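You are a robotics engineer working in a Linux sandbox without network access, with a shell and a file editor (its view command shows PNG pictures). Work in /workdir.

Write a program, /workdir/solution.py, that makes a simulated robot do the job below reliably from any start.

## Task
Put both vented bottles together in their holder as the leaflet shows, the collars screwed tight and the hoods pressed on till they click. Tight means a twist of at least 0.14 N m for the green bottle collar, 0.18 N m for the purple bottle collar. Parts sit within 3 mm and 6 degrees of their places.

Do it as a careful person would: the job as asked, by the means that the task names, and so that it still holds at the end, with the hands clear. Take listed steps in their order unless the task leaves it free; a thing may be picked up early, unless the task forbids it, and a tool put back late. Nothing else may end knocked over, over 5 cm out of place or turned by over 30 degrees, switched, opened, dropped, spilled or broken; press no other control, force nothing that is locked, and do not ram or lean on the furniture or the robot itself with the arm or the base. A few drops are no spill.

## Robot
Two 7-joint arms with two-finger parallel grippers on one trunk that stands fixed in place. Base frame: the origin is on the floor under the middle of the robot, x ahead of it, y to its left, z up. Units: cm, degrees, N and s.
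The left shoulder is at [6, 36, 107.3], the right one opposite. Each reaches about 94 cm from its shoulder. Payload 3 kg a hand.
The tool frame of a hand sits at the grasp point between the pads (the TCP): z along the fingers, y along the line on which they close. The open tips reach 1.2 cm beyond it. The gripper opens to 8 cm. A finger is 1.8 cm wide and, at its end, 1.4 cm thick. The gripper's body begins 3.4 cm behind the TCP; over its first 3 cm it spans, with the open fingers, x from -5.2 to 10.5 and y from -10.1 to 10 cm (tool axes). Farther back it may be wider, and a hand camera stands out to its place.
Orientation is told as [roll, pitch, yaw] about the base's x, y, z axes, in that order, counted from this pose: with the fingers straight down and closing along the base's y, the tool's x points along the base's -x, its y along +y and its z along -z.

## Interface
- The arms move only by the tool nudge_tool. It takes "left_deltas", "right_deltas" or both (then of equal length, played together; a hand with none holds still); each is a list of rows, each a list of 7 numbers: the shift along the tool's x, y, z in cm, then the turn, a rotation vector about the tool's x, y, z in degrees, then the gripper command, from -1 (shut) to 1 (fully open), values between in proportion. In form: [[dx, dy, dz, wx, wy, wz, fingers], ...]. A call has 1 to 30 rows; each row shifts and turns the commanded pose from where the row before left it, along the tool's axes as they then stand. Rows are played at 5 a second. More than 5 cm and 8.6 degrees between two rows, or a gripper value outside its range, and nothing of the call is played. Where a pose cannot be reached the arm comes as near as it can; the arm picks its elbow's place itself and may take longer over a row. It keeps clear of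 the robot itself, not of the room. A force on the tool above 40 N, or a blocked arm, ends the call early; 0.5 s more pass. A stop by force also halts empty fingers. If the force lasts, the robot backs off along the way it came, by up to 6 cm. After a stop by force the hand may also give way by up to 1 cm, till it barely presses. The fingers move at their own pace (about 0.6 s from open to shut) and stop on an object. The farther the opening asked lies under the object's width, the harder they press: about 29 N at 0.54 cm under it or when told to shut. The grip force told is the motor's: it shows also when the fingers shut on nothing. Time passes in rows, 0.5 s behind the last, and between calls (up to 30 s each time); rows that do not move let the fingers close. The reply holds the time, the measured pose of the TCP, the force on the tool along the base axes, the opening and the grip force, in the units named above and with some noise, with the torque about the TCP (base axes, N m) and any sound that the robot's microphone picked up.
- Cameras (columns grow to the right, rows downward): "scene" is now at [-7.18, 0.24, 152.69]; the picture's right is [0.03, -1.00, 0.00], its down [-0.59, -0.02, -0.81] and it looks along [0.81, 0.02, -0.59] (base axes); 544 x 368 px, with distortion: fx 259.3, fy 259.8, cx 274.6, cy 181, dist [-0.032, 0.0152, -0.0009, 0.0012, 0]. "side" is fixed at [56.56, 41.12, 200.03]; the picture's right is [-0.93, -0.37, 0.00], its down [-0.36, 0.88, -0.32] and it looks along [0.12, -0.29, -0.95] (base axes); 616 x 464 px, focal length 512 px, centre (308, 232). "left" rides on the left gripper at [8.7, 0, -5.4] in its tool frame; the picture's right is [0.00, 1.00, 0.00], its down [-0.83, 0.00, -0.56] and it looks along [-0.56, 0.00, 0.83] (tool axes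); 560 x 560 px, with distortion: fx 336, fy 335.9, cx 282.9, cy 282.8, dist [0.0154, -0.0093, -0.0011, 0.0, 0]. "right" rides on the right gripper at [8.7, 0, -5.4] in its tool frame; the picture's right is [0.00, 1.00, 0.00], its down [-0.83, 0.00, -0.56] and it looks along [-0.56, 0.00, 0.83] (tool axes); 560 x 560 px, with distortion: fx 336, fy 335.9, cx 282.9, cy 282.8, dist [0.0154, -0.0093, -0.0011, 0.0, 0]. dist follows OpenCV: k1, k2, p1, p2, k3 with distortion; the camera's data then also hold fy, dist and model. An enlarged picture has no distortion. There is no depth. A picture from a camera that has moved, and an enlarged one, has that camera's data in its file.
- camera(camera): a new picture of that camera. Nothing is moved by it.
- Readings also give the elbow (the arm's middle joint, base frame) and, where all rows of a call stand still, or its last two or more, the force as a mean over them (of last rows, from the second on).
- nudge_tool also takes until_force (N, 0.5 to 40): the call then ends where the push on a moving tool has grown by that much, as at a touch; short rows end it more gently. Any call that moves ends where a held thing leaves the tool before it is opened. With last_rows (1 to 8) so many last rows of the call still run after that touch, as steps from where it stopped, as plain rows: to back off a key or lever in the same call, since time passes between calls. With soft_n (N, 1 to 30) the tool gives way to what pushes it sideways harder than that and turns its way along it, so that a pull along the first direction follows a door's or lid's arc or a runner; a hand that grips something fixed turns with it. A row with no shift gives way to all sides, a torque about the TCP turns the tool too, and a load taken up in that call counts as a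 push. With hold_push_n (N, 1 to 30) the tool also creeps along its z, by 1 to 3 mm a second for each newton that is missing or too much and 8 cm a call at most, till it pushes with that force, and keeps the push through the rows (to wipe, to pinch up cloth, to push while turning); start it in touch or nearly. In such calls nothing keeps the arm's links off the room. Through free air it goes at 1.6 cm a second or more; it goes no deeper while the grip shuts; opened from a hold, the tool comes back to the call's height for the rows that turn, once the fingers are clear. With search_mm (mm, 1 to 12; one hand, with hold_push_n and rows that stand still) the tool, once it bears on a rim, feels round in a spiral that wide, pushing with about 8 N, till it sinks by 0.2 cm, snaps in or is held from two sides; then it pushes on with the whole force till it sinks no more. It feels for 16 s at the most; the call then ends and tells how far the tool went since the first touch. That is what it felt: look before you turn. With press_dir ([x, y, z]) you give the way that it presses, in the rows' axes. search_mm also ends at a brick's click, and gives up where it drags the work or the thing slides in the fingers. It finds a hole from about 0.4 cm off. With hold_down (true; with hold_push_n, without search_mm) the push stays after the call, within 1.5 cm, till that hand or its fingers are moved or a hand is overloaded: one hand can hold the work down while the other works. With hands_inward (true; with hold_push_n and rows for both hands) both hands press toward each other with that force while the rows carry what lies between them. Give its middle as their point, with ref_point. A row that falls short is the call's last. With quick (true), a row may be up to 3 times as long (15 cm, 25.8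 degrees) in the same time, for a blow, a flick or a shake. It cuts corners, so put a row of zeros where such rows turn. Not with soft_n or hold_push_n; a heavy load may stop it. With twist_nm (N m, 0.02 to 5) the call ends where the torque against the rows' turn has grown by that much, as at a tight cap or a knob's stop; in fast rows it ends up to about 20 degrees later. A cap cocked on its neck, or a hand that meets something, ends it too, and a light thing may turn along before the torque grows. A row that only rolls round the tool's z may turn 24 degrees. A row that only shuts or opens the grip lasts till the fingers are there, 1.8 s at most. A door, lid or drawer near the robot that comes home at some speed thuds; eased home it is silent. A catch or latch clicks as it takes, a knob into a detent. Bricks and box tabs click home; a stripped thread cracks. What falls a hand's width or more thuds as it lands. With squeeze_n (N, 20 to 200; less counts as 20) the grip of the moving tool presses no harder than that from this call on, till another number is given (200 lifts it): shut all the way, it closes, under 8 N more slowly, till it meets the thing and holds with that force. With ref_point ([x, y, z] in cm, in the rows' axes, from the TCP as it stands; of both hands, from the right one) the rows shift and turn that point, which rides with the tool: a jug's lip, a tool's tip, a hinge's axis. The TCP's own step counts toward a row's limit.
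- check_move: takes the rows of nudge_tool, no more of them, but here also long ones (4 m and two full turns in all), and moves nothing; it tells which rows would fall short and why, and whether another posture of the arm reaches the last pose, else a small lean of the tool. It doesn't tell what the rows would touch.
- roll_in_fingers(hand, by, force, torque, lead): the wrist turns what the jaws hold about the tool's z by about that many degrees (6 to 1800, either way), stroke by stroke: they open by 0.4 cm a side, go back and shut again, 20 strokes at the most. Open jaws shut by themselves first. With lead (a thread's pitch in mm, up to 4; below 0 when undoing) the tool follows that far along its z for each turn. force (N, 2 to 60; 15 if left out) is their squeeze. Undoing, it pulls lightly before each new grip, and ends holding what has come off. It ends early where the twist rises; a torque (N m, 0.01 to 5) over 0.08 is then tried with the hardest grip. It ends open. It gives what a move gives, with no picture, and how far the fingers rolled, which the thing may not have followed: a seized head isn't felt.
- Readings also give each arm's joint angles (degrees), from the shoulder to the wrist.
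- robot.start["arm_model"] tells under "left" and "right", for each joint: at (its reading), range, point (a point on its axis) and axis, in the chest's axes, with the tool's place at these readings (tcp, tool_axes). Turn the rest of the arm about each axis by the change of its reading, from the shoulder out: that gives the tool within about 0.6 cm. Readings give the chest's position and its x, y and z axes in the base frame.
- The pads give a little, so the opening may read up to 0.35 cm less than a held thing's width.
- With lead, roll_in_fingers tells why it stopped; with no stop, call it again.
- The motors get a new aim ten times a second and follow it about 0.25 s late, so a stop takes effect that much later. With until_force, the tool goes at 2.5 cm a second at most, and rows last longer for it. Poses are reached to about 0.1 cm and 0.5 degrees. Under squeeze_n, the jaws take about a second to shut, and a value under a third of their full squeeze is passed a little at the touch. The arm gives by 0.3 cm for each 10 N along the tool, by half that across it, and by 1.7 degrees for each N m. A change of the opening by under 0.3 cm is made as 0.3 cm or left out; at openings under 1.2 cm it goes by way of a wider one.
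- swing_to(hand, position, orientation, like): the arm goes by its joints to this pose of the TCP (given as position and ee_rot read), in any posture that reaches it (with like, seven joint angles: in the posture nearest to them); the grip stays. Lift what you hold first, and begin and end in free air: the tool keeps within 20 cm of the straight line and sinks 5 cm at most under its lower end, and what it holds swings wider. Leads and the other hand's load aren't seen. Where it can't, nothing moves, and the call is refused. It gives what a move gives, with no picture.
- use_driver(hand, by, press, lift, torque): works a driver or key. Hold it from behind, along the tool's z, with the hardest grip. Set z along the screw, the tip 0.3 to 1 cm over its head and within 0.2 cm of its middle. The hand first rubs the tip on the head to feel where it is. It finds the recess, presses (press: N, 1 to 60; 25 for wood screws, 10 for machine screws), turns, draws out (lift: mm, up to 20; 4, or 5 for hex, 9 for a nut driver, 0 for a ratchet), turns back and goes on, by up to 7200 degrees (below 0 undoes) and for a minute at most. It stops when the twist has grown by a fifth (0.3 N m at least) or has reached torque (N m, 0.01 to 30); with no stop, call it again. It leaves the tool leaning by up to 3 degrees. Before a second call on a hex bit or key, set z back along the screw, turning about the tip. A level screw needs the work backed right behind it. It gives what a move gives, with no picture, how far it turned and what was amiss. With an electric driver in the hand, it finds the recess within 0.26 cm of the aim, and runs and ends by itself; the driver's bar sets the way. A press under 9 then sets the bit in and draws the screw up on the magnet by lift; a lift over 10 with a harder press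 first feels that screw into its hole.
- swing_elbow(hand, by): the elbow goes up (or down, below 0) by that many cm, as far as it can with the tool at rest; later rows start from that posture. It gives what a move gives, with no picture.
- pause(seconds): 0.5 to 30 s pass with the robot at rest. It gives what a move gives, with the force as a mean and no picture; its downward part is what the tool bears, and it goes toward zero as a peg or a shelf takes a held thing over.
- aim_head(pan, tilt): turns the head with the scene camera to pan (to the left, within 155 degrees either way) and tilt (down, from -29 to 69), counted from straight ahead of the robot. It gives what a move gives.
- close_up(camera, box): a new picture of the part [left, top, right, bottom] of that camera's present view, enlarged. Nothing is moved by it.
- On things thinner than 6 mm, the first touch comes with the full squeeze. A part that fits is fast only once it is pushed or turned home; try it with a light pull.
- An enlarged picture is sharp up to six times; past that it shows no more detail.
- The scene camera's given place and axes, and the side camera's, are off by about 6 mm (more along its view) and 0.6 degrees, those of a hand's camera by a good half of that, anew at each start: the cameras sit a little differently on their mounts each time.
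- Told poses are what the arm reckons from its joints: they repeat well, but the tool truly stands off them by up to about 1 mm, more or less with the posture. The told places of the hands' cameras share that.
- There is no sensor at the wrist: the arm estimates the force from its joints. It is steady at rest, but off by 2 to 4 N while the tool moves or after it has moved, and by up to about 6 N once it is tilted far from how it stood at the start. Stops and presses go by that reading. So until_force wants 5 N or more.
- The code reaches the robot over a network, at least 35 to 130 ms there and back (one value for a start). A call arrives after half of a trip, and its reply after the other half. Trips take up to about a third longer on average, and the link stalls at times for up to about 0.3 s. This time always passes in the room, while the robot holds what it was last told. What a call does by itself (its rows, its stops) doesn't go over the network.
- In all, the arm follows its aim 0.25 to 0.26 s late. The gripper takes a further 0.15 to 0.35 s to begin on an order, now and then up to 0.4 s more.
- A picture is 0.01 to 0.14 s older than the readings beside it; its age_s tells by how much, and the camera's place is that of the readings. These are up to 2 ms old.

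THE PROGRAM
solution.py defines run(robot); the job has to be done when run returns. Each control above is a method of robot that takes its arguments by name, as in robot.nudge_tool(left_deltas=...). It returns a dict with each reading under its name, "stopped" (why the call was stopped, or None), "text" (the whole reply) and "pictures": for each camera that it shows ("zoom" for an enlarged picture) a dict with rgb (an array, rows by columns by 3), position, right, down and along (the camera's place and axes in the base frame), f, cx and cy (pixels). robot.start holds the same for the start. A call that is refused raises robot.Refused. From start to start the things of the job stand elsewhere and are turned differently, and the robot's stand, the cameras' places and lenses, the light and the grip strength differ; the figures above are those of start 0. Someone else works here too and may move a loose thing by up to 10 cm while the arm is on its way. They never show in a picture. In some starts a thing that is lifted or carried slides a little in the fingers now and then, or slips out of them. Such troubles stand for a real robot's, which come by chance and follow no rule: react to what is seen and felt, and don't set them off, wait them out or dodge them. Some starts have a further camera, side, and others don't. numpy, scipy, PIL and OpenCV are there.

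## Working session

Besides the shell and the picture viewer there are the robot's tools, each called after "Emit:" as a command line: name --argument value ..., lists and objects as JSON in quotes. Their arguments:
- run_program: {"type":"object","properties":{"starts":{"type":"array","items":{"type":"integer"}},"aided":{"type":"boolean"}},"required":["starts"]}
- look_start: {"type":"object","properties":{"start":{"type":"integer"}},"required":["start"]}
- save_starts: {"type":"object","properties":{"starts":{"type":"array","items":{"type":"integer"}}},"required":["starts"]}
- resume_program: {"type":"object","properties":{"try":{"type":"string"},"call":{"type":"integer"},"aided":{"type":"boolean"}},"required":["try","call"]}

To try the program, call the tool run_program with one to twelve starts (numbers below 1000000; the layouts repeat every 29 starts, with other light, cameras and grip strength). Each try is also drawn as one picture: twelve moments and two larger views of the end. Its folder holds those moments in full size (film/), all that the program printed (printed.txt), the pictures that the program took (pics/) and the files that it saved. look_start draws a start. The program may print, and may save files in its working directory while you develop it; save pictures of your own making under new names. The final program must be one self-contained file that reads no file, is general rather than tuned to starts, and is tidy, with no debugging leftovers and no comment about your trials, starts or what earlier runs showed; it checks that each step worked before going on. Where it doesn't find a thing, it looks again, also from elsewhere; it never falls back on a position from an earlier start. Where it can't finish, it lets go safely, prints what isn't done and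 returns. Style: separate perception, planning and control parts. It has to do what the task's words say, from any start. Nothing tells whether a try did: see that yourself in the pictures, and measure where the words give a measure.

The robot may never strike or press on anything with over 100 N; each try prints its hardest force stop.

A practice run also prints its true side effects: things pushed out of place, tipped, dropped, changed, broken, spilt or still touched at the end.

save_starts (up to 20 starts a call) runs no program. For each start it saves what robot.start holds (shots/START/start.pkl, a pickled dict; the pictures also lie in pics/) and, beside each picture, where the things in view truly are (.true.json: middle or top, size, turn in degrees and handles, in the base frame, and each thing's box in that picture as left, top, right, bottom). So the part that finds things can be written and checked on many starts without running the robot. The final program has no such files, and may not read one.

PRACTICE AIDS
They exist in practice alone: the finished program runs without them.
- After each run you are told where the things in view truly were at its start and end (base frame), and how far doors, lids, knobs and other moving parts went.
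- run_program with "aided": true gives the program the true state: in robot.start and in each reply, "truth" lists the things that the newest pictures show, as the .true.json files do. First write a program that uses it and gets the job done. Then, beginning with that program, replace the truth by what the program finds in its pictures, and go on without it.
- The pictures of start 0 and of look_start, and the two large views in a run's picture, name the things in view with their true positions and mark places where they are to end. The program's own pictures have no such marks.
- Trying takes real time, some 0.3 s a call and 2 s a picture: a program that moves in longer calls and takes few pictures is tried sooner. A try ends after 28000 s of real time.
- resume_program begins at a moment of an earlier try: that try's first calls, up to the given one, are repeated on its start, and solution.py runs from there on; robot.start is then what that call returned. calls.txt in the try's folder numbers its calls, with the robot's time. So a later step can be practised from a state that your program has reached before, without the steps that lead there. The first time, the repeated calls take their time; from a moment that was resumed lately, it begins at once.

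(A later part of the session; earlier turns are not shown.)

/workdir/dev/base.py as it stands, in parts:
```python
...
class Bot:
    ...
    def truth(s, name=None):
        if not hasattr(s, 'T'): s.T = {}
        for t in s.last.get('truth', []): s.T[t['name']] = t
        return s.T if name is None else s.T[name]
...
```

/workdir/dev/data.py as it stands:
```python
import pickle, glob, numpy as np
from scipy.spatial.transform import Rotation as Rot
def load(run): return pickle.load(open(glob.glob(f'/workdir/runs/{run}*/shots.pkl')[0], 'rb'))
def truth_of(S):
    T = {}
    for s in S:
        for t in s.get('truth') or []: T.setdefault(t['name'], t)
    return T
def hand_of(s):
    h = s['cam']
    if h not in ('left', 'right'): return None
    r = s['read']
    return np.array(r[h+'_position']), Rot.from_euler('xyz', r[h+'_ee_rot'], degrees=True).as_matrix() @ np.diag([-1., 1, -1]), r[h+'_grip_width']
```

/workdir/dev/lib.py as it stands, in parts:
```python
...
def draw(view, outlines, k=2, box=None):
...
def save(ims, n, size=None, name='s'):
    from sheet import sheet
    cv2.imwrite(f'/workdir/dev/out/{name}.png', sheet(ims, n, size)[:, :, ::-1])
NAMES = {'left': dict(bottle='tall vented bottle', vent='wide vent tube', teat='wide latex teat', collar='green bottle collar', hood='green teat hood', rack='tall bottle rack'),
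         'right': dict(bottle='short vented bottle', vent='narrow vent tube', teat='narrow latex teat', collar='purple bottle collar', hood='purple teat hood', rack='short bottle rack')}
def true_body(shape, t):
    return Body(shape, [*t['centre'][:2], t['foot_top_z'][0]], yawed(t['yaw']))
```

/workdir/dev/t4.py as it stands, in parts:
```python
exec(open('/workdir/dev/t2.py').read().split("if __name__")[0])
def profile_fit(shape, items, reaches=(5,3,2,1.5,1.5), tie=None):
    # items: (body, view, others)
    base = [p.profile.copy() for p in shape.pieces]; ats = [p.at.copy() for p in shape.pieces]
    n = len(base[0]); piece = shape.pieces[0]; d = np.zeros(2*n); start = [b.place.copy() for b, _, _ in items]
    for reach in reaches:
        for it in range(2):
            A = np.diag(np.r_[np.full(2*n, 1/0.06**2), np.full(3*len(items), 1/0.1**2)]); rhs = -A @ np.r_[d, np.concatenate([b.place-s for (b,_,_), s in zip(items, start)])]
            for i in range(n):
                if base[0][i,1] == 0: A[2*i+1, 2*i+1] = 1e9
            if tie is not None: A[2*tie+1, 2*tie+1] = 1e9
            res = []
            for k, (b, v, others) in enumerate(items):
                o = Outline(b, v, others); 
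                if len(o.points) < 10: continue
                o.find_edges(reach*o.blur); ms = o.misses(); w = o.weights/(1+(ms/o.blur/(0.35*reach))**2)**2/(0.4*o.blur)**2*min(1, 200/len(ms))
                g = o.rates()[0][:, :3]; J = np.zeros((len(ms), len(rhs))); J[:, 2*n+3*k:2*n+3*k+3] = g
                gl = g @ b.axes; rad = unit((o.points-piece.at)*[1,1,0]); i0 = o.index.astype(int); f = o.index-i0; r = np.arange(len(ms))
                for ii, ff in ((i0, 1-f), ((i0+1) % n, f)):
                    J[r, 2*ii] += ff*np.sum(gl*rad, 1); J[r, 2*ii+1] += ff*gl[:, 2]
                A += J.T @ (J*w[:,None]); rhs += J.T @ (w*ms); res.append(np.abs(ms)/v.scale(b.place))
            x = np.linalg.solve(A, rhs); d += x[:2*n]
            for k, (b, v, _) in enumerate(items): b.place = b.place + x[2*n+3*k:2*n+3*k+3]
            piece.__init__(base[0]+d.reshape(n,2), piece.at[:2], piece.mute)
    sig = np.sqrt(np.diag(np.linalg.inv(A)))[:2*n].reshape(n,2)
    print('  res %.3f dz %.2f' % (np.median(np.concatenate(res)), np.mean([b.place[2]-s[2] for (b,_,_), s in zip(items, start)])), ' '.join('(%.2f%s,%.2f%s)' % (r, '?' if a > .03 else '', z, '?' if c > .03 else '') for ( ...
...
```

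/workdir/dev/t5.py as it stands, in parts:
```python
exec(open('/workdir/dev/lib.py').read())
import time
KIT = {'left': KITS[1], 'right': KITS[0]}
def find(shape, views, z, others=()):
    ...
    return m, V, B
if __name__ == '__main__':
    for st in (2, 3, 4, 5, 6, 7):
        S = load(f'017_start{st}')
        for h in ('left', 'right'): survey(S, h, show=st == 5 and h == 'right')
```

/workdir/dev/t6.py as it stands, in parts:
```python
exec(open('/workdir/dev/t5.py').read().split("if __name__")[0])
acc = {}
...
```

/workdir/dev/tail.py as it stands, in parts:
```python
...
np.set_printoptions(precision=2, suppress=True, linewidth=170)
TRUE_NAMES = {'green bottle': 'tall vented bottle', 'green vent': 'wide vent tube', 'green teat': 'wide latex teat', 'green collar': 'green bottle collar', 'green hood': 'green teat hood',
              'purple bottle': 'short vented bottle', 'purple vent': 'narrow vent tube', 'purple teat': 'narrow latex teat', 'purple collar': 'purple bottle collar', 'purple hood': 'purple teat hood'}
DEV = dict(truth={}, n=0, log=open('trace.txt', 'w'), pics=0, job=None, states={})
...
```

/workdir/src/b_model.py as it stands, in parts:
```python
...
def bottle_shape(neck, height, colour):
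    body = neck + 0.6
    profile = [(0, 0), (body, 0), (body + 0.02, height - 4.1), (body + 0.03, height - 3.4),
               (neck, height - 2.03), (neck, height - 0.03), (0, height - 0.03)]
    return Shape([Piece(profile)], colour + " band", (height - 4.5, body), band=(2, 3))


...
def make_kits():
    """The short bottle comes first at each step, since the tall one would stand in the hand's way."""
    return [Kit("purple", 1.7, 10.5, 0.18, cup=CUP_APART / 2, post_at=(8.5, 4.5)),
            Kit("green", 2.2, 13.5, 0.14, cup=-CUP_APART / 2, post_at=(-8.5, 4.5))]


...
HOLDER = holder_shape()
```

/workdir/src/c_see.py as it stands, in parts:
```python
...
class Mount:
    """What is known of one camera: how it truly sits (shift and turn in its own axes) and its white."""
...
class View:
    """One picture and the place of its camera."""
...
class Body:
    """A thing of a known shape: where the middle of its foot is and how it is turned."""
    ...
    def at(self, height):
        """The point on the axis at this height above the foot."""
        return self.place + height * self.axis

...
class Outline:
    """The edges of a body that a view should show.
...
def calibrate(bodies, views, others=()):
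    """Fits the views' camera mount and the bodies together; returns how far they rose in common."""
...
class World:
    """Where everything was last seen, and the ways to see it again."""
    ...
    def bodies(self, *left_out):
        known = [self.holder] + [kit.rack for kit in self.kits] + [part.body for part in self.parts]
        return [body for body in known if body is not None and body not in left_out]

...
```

```bash
cd /workdir; wc -l src/*; grep -n -v find_standing runs/018_start2/trace.txt | cut -c1-190 | sed -n '38,92p'
```

```text
   43 src/a_head.py
  260 src/b_model.py
  495 src/c_see.py
  167 src/d_plan.py
  286 src/e_act.py
 1251 total
78:33 camera {'camera': 'right'}
79:     see_held purple bottle True err [ 0.92  0.35 -0.48] tilt 3.1/0 q 0.45 0.1s
80:     see_holder True err [ 0.1   0.01 -0.  ] tilt 0.0/0 q 0.68 0.1s
81:34 r 6  [71.53, -2.52, 106.94] [  0. -23.  25.] F [0.4, -2.4, -0.1] Tz -0.11 w 3.22 19.6 
82:35 r 1  [71.55, -2.64, 106.83] [  0. -23.  25.] F [-0.2, -1.2, 2.0] Tz -0.09 w 3.22 20.0 
83:36 camera {'camera': 'right'}
84:     see_held purple bottle True err [ 1.27  0.49 -0.83] tilt 3.1/3 q 0.44 0.1s
85:     see_holder True err [ 0.12 -0.1   0.01] tilt 0.0/0 q 0.65 0.1s
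86:37 r 2  [70.94, -3.01, 107.23] [  1. -26.  25.] F [0.0, -0.9, -0.2] Tz -0.06 w 3.22 19.9 
87:38 camera {'camera': 'right'}
88:     see_held purple bottle True err [ 1.16  0.49 -0.78] tilt 0.6/6 q 0.46 0.1s
89:     see_holder True err [ 0.15 -0.06  0.02] tilt 0.0/0 q 0.64 0.1s
90:39 r 1  [71.02, -3.0, 107.18] [  0. -26.  25.] F [0.8, -0.1, 0.6] Tz 0.0 w 3.22 19.4 
91:40 r 1 {'until_force': 8} [71.15, -2.93, 106.57] [  0. -26.  25.] F [-0.3, -1.4, -0.1] Tz 0.12 w 3.22 19.8 
92:41 r 1 {'until_force': 8} [71.06, -2.94, 106.56] [  0. -26.  25.] F [-0.3, -1.2, 0.7] Tz 0.07 w 3.22 19.7 
93:42 r 12 {'until_force': 6} [71.07, -2.97, 105.46] [  0. -26.  25.] F [-0.1, 0.3, 0.3] Tz 0.06 w 3.22 20.3 STOP stopped in row 5 (right hand): the force on the tool changed by as much as w
94:#    short 2.23 [-0.1  0.3  0.3]
95:43 r 1  [71.06, -2.97, 105.46] [  0. -26.  25.] F [-0.2, -0.2, 0.1] Tz 0.05 w 4.51 0.2 
96:44 r 2  [71.0, -2.94, 108.98] [  0. -26.  25.] F [-1.3, -1.6, -0.7] Tz -0.07 w 4.51 0.0 
97:45 camera {'camera': 'right'}
98:#    seated purple bottle q 0.00 [-0.02 -0.02  2.22] tilt 0.3
99:46 r 12  [48.06, -38.16, 117.73] [  0. -15.   0.] F [0.0, -0.7, 1.8] Tz -0.11 w 4.51 0.0 
100:47 l 9  [75.2, 28.32, 107.83] [  0. -20. -35.] F [-0.5, 2.2, -0.6] Tz -0.16 w 5.49 0.0 
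101:48 camera {'camera': 'left'}
102:     see_again green bottle True err [-0.12 -0.2   0.35] tilt 0.2/0 q 0.67 0.1s
103:49 l 2 {'until_force': 10} [75.11, 28.22, 107.95] [  0. -20. -35.] F [-0.2, 1.4, -0.9] Tz -0.2 w 5.49 0.2 
104:50 camera {'camera': 'left'}
105:     see_again green bottle True err [-0.11 -0.19  0.37] tilt 0.2/0 q 0.66 0.1s
106:51 l 3 {'until_force': 10} [75.19, 28.08, 104.77] [ -0. -20. -35.] F [-0.8, 0.6, 1.4] Tz 0.0 w 5.49 0.1 
107:52 l 1 {'until_force': 10} [75.14, 28.21, 104.8] [  0. -20. -35.] F [-1.2, 1.2, 1.2] Tz -0.05 w 5.49 0.0 
108:53 camera {'camera': 'left'}
109:     see_again green bottle True err [-0.13 -0.21  0.32] tilt 0.3/0 q 0.67 0.1s
110:54 l 1 {'squeeze_n': 25} [75.07, 28.16, 104.81] [  0. -20. -35.] F [-1.4, 1.4, 0.8] Tz 0.02 w 4.17 20.6 
111:55 l 2  [75.09, 28.21, 106.82] [  0. -20. -35.] F [-0.4, 0.8, -0.4] Tz -0.13 w 4.17 20.6 
112:56 l 10  [73.95, 8.22, 119.28] [  0. -20. -20.] F [0.6, 2.0, 0.8] Tz -0.13 w 4.17 20.3 
113:57 camera {'camera': 'left'}
114:     see_held green bottle True err [ 0.42 -0.29 -0.67] tilt 7.8/0 q 0.45 0.2s
115:     see_holder True err [-0.13 -0.17  0.03] tilt 0.0/0 q 0.59 0.1s
116:58 l 6  [72.3, 8.59, 109.66] [  1. -28. -20.] F [-0.9, 0.6, -0.6] Tz -0.01 w 4.17 20.6 
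117:59 camera {'camera': 'left'}
118:     see_held green bottle True err [ 0.6  -0.35 -0.7 ] tilt 0.7/8 q 0.44 0.1s
119:     see_holder True err [-0.13 -0.19  0.05] tilt 0.0/0 q 0.68 0.1s
120:60 l 1  [72.15, 8.69, 109.61] [ -0. -28. -20.] F [-0.5, 1.8, -0.5] Tz -0.07 w 4.17 20.2 
121:61 l 1 {'until_force': 8} [72.13, 8.65, 109.14] [ -0. -28. -20.] F [-0.7, 1.7, -0.6] Tz -0.12 w 4.17 20.4 
122:62 l 12 {'until_force': 6} [72.12, 8.61, 105.61] [ -0. -28. -20.] F [0.3, 2.0, 0.0] Tz -0.15 w 4.17 20.4 
123:#    short -0.21 [0.3 2.  0. ]
124:63 l 1  [72.12, 8.61, 105.6] [ -0. -28. -20.] F [0.3, 2.0, 0.3] Tz -0.15 w 5.46 0.1 
125:64 l 2  [72.11, 8.64, 109.14] [ -0. -28. -20.] F [0.4, 0.6, 1.0] Tz -0.18 w 5.46 0.0 
126:65 camera {'camera': 'left'}
127:#    seated green bottle q 0.61 [ 0.42 -0.13 -0.06] tilt 2.4
128:66 l 11  [48.11, 38.06, 118.04] [  0. -15.  -0.] F [-0.8, 0.8, -0.3] Tz -0.1 w 5.46 0.0 
129:67 r 10  [79.86, -31.23, 108.07] [  0. -20.   5.] F [-0.5, -0.2, 0.7] Tz -0.2 w 2.38 0.1 
130:68 camera {'camera': 'right'}
131:     see_again purple vent True err [ 0.09 -0.06 -0.1 ] tilt 0.4/0 q 0.88 0.0s
132:69 r 4 {'until_force': 10} [80.2, -31.3, 103.44] [  0. -20.   5.] F [-0.3, -0.3, 0.0] Tz 0.17 w 2.38 0.1 
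```

View /workdir/runs/018_start2/film.png

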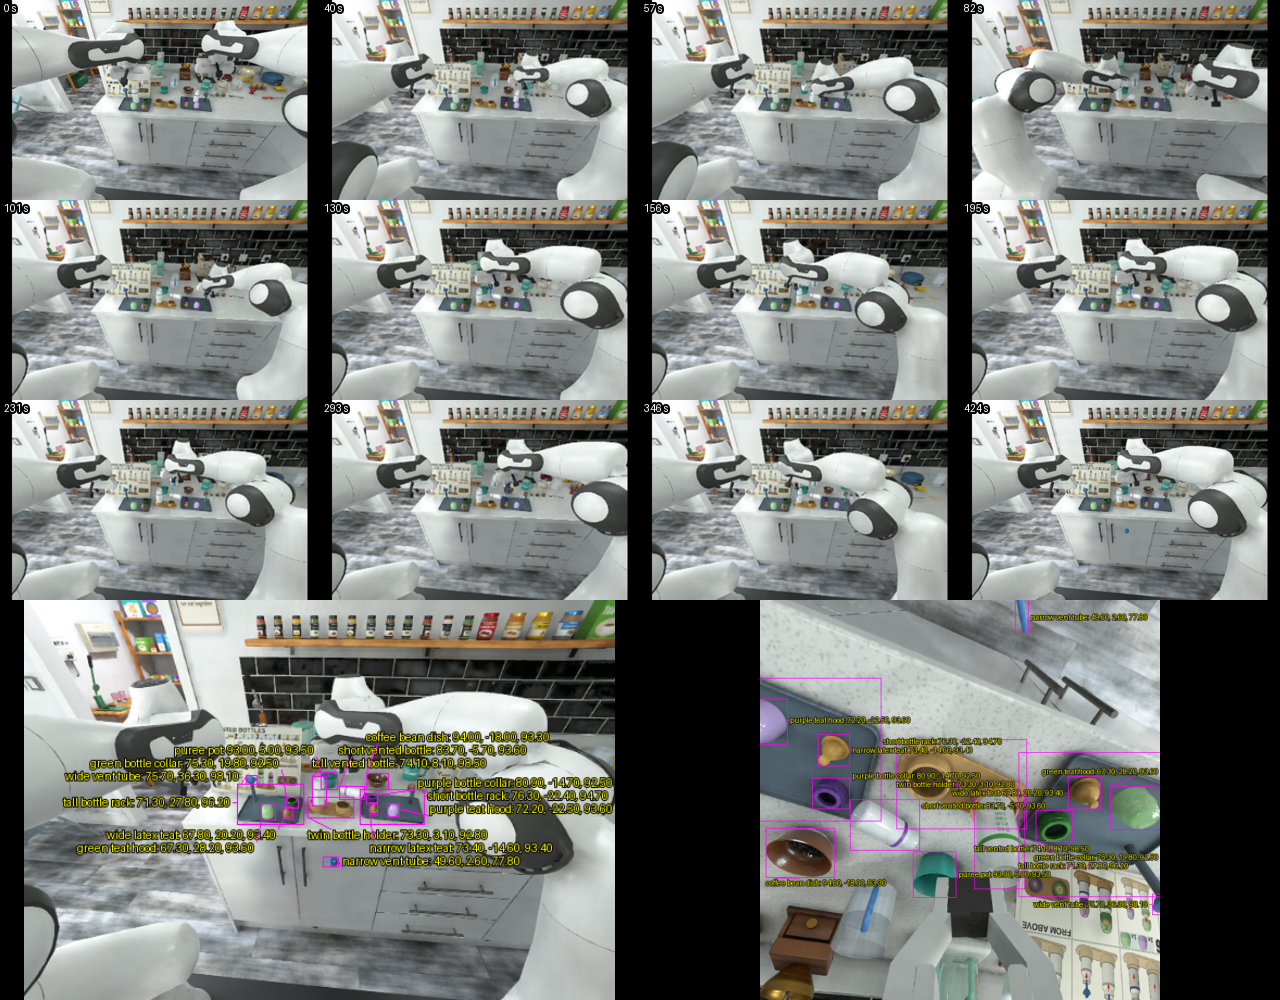

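```bash
cd /workdir; cat > dev/rp.py <<'EOF'
exec(open('/workdir/dev/lib.py').read())
TRUE_NAMES = {'green bottle': 'tall vented bottle', 'green vent': 'wide vent tube', 'green teat': 'wide latex teat', 'green collar': 'green bottle collar', 'green hood': 'green teat hood',
              'purple bottle': 'short vented bottle', 'purple vent': 'narrow vent tube', 'purple teat': 'narrow latex teat', 'purple collar': 'purple bottle collar', 'purple hood': 'purple teat hood'}
_c = {}
def looks(run):
    if run not in _c: _c[run] = pickle.load(open(glob.glob(f'/workdir/runs/{run}*/looks.pkl')[0], 'rb'))
    return _c[run]
def restore(run, n):
    L = looks(run)[n]; st = L['state']; w = World(); w.counter = st['counter']
    f = lambda sh, b: None if b is None else Body(sh, *b)
    w.holder = f(HOLDER, st['holder'])
    for k, r in zip(w.kits, st['racks']): k.rack = f(k.rack_shape, r)
    for p, (b, placed, held, seat) in zip(w.parts, st['parts']): p.body = f(p.held_shape if held else p.shape, b); p.placed = placed; p.seat = seat
    pic = dict(L['cam'], rgb=cv2.imdecode(L['rgb'], 1)); m = Mount(pic); a = st['arms'][L['side'] == 'right']; m.offset, m.white = a[0].copy(), a[1]
    v = View(pic, m, (Body(None, *L['hand'][:2]), L['hand'][2])); v.load = None if a[3] is None else w.parts[a[3]]; v.truth = L['truth']
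    return w, v, {p.name: p for p in w.parts}
def err(v, p):
    t = v.truth[TRUE_NAMES[p.name]]; return '%s err %s tilt %.1f/%g' % (p.name, p.body.at(p.shape.height/2)-t['centre'], p.body.tilt, t['tilt'])
def pic(w, v, bodies=None, k=1.5, found=False):
    O = [Outline(b, v, w.bodies(b)) for b in (w.bodies() if bodies is None else bodies)]
    return draw(v, O, k)
if __name__ == '__main__' and len(sys.argv) > 2 and sys.argv[0].endswith('rp.py'):
    ims = []
    for n in sys.argv[3:]:
        w, v, P = restore(sys.argv[1], int(n)); im = pic(w, v); cv2.putText(im, n, (5, 30), 0, 1, (255, 0, 0), 2); ims.append(im)
    save(ims, min(len(ims), 3 if int(sys.argv[2]) > 450 else 4), int(sys.argv[2]))
EOF
grep -v find_standing runs/018_start2/trace.txt | cut -c1-150 | sed -n '22,37p'; python dev/rp.py 018 620 33 36 53 57 59 65
```

```text
21 camera {'camera': 'right'}
     find_holder True err [ 0.22 -0.16 -0.01] tilt 0.0/0 q 0.11 1.8s
22 r 6  [80.27, -23.4, 107.8] [ -0. -20.  10.] F [-2.0, -1.7, 0.6] Tz -0.08 w 4.51 0.1 
23 camera {'camera': 'right'}
     see_again purple bottle True err [ 0.12 -0.02  0.31] tilt 0.2/0 q 0.64 0.1s
24 r 3 {'until_force': 10} [80.26, -23.19, 104.83] [  0. -20.  10.] F [-0.7, -2.0, 1.8] Tz 0.21 w 4.51 0.0 
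25 r 1 {'until_force': 10} [80.22, -23.31, 105.02] [  0. -20.  10.] F [0.1, -1.1, 0.4] Tz 0.02 w 4.51 0.0 
26 r 1 {'until_force': 10} [80.22, -23.19, 104.89] [  0. -20.  10.] F [0.2, -2.4, 0.4] Tz 0.07 w 4.51 0.0 
27 camera {'camera': 'right'}
     see_again purple bottle True err [ 0.11 -0.03  0.32] tilt 0.2/0 q 0.63 0.1s
28 r 3 {'until_force': 10} [80.22, -23.28, 101.79] [  0. -20.  10.] F [-0.4, -1.8, 0.6] Tz 0.05 w 4.51 0.1 
29 camera {'camera': 'right'}
     see_again purple bottle True err [ 0.13 -0.04  0.31] tilt 0.2/0 q 0.67 0.1s
30 r 1 {'squeeze_n': 25} [80.21, -23.3, 101.71] [  0. -20.  10.] F [-0.7, -1.1, 1.0] Tz 0.02 w 3.22 20.5 
31 r 2  [80.2, -23.28, 103.72] [  0. -20.  10.] F [-0.6, -1.2, -0.5] Tz -0.05 w 3.33 0.0 
32 r 10  [72.73, -2.27, 116.15] [ -0. -20.  25.] F [-0.9, -2.5, -0.5] Tz -0.08 w 3.22 19.6 
```

View /workdir/dev/out/s.png

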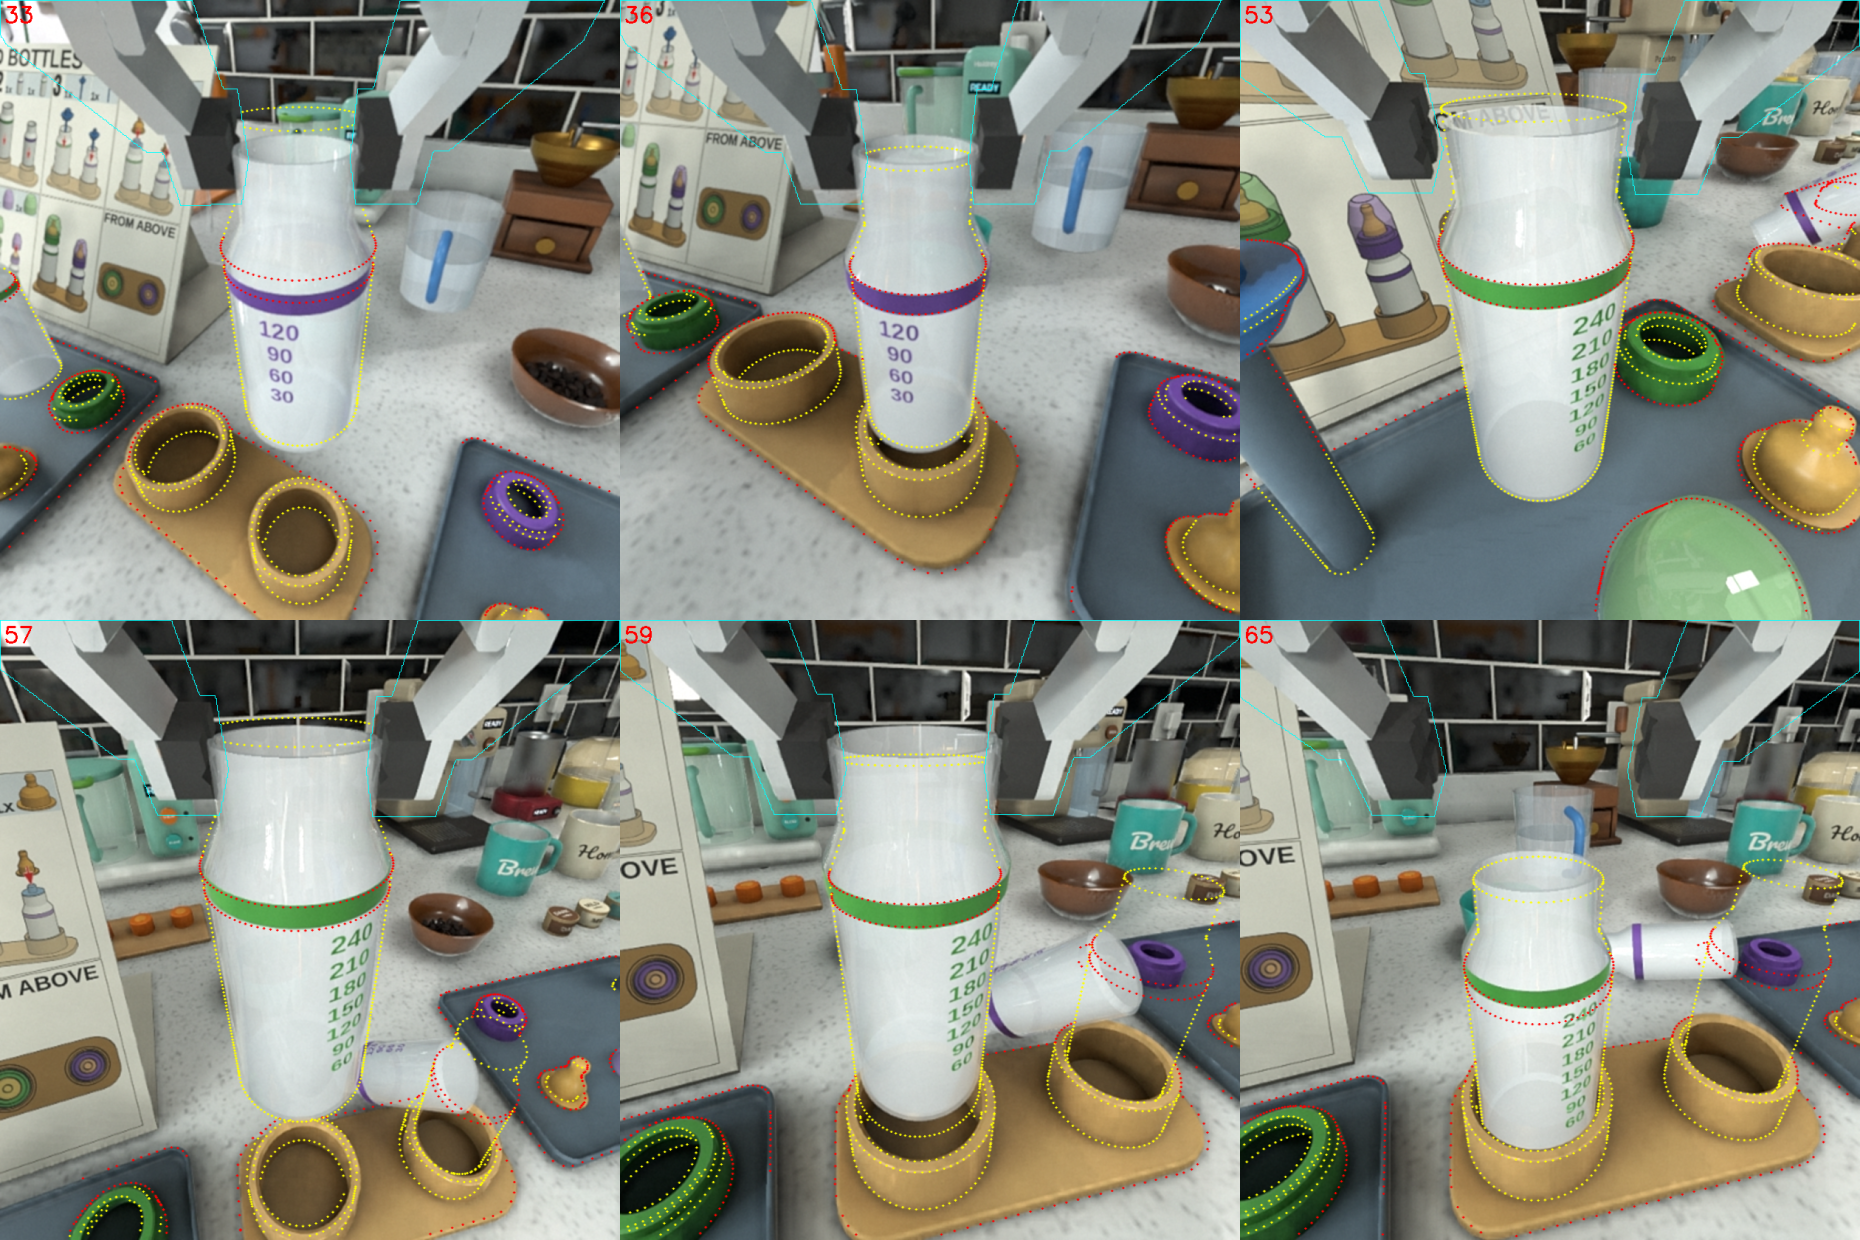

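```bash
cd /workdir; grep -E '^[0-9]+ r ' runs/018_start2/trace.txt | awk '$1>=72' | sed -E 's/^([0-9]+) r ([0-9]+).*\[([0-9.-]+), ([0-9.-]+), ([0-9.-]+)\] \[.* w ([0-9.]+) ([0-9.]+)(.{0,5}).*/\1 z\5 w\6 f\7\8/' | awk '{k=$3; if (k!=p) print; p=k}' | head -30 | tr '\n' ';'; grep -n "see_held" runs/018_start2/trace.txt | cut -c1-110 | sed -n '6,40p' | awk 'NR%4==1'
sed -i 's/(body + 0.02, height - 4.1), (body + 0.03, height - 3.4),/(body + 0.02, height - 3.8), (body + 0.03, height - 3.1),/; s/(height - 4.5, body), band/(height - 4.2, body), band/' src/b_model.py
cat > dev/t7.py <<'EOF'
exec(open('/workdir/dev/t5.py').read().split("if __name__")[0].replace("KIT = {'left': KITS[1], 'right': KITS[0]}", ""))
src = open('/workdir/dev/t4.py').read(); exec(src[src.index('def profile_fit'):src.index("if __name__ == '__main__':\n  for h")].replace(", piece.mute", ""))
K = make_kits(); ims = []
for h, kit in (('left', K[1]), ('right', K[0])):
    items = []
    for st in (3, 4, 5, 7, 2, 6):
        S = load(f'017_start{st}'); T = truth_of(S); m = Mount([s for s in S if s['cam'] == h][0])
        V = [View(s, m) for s in S if s['cam'] == h and s['tag'][:2] == 'v ']
        B = [true_body(p.shape, T[NAMES[h][p.kind]]) for p in kit.parts]
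        fit = calibrate(B[2:], V, B[:1]); B[0].place += B[2].place-true_body(None, T[NAMES[h]['teat']]).place
        for s in S:
            if s['tag'] == NAMES[h]['bottle']: items.append((copy.copy(B[0]), View(s, m), B[2:]))
    profile_fit(kit.bottle.shape, items, reaches=(7, 5, 4, 3, 2, 1.5))
    for b, v, o in items[4:6]: v.hand = 1; ims.append(draw(v, [Outline(b, v, o, 12)], 2)[100:1020, 300:820])
save(ims, 4)
EOF
python dev/t7.py
```

```text
72 z101.34 w2.38 f0.0 ;74 z101.3 w1.15 f22.3 ;75 z109.28 w1.18 f23.3 ;106 z115.39 w1.15 f22.4 ;329 z115.82 w0.0 f9.2 STOP;143:     see_held purple vent True err [ 0.25  0.04 -0.06] tilt 0.3/0 q 0.78 0.0s
195:     see_held purple vent True err [ 0.25  0.06 -0.05] tilt 2.0/2 q 0.80 0.0s
248:     see_held purple vent True err [ 0.22  0.02 -0.07] tilt 0.2/1 q 0.84 0.0s
294:     see_held purple vent True err [ 0.19  0.02 -0.03] tilt 0.4/1 q 0.85 0.0s
340:     see_held purple vent True err [ 0.19  0.04 -0.02] tilt 0.1/0 q 0.83 0.0s
390:     see_held purple vent True err [ 0.16  0.03 -0.02] tilt 0.5/1 q 0.84 0.0s
443:     see_held purple vent True err [0.26 0.02 0.02] tilt 0.5/1 q 0.83 0.0s
483:     see_held purple vent True err [ 0.21 -0.02 -0.01] tilt 0.5/1 q 0.84 0.0s
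532:     see_held purple vent True err [ 0.2   0.   -0.05] tilt 0.5/1 q 0.81 0.0s
  res 0.008 dz 0.11 (0.00?,0.00) (2.81,0.00) (2.83,9.47) (2.84,10.17) (2.17,11.40) (2.21,13.30) (0.00?,13.47?)
  res 0.006 dz 0.13 (0.00?,0.00) (2.31,0.00) (2.33,6.45) (2.34,7.16) (1.72,8.38) (1.71,10.28) (0.00?,10.47?)
```

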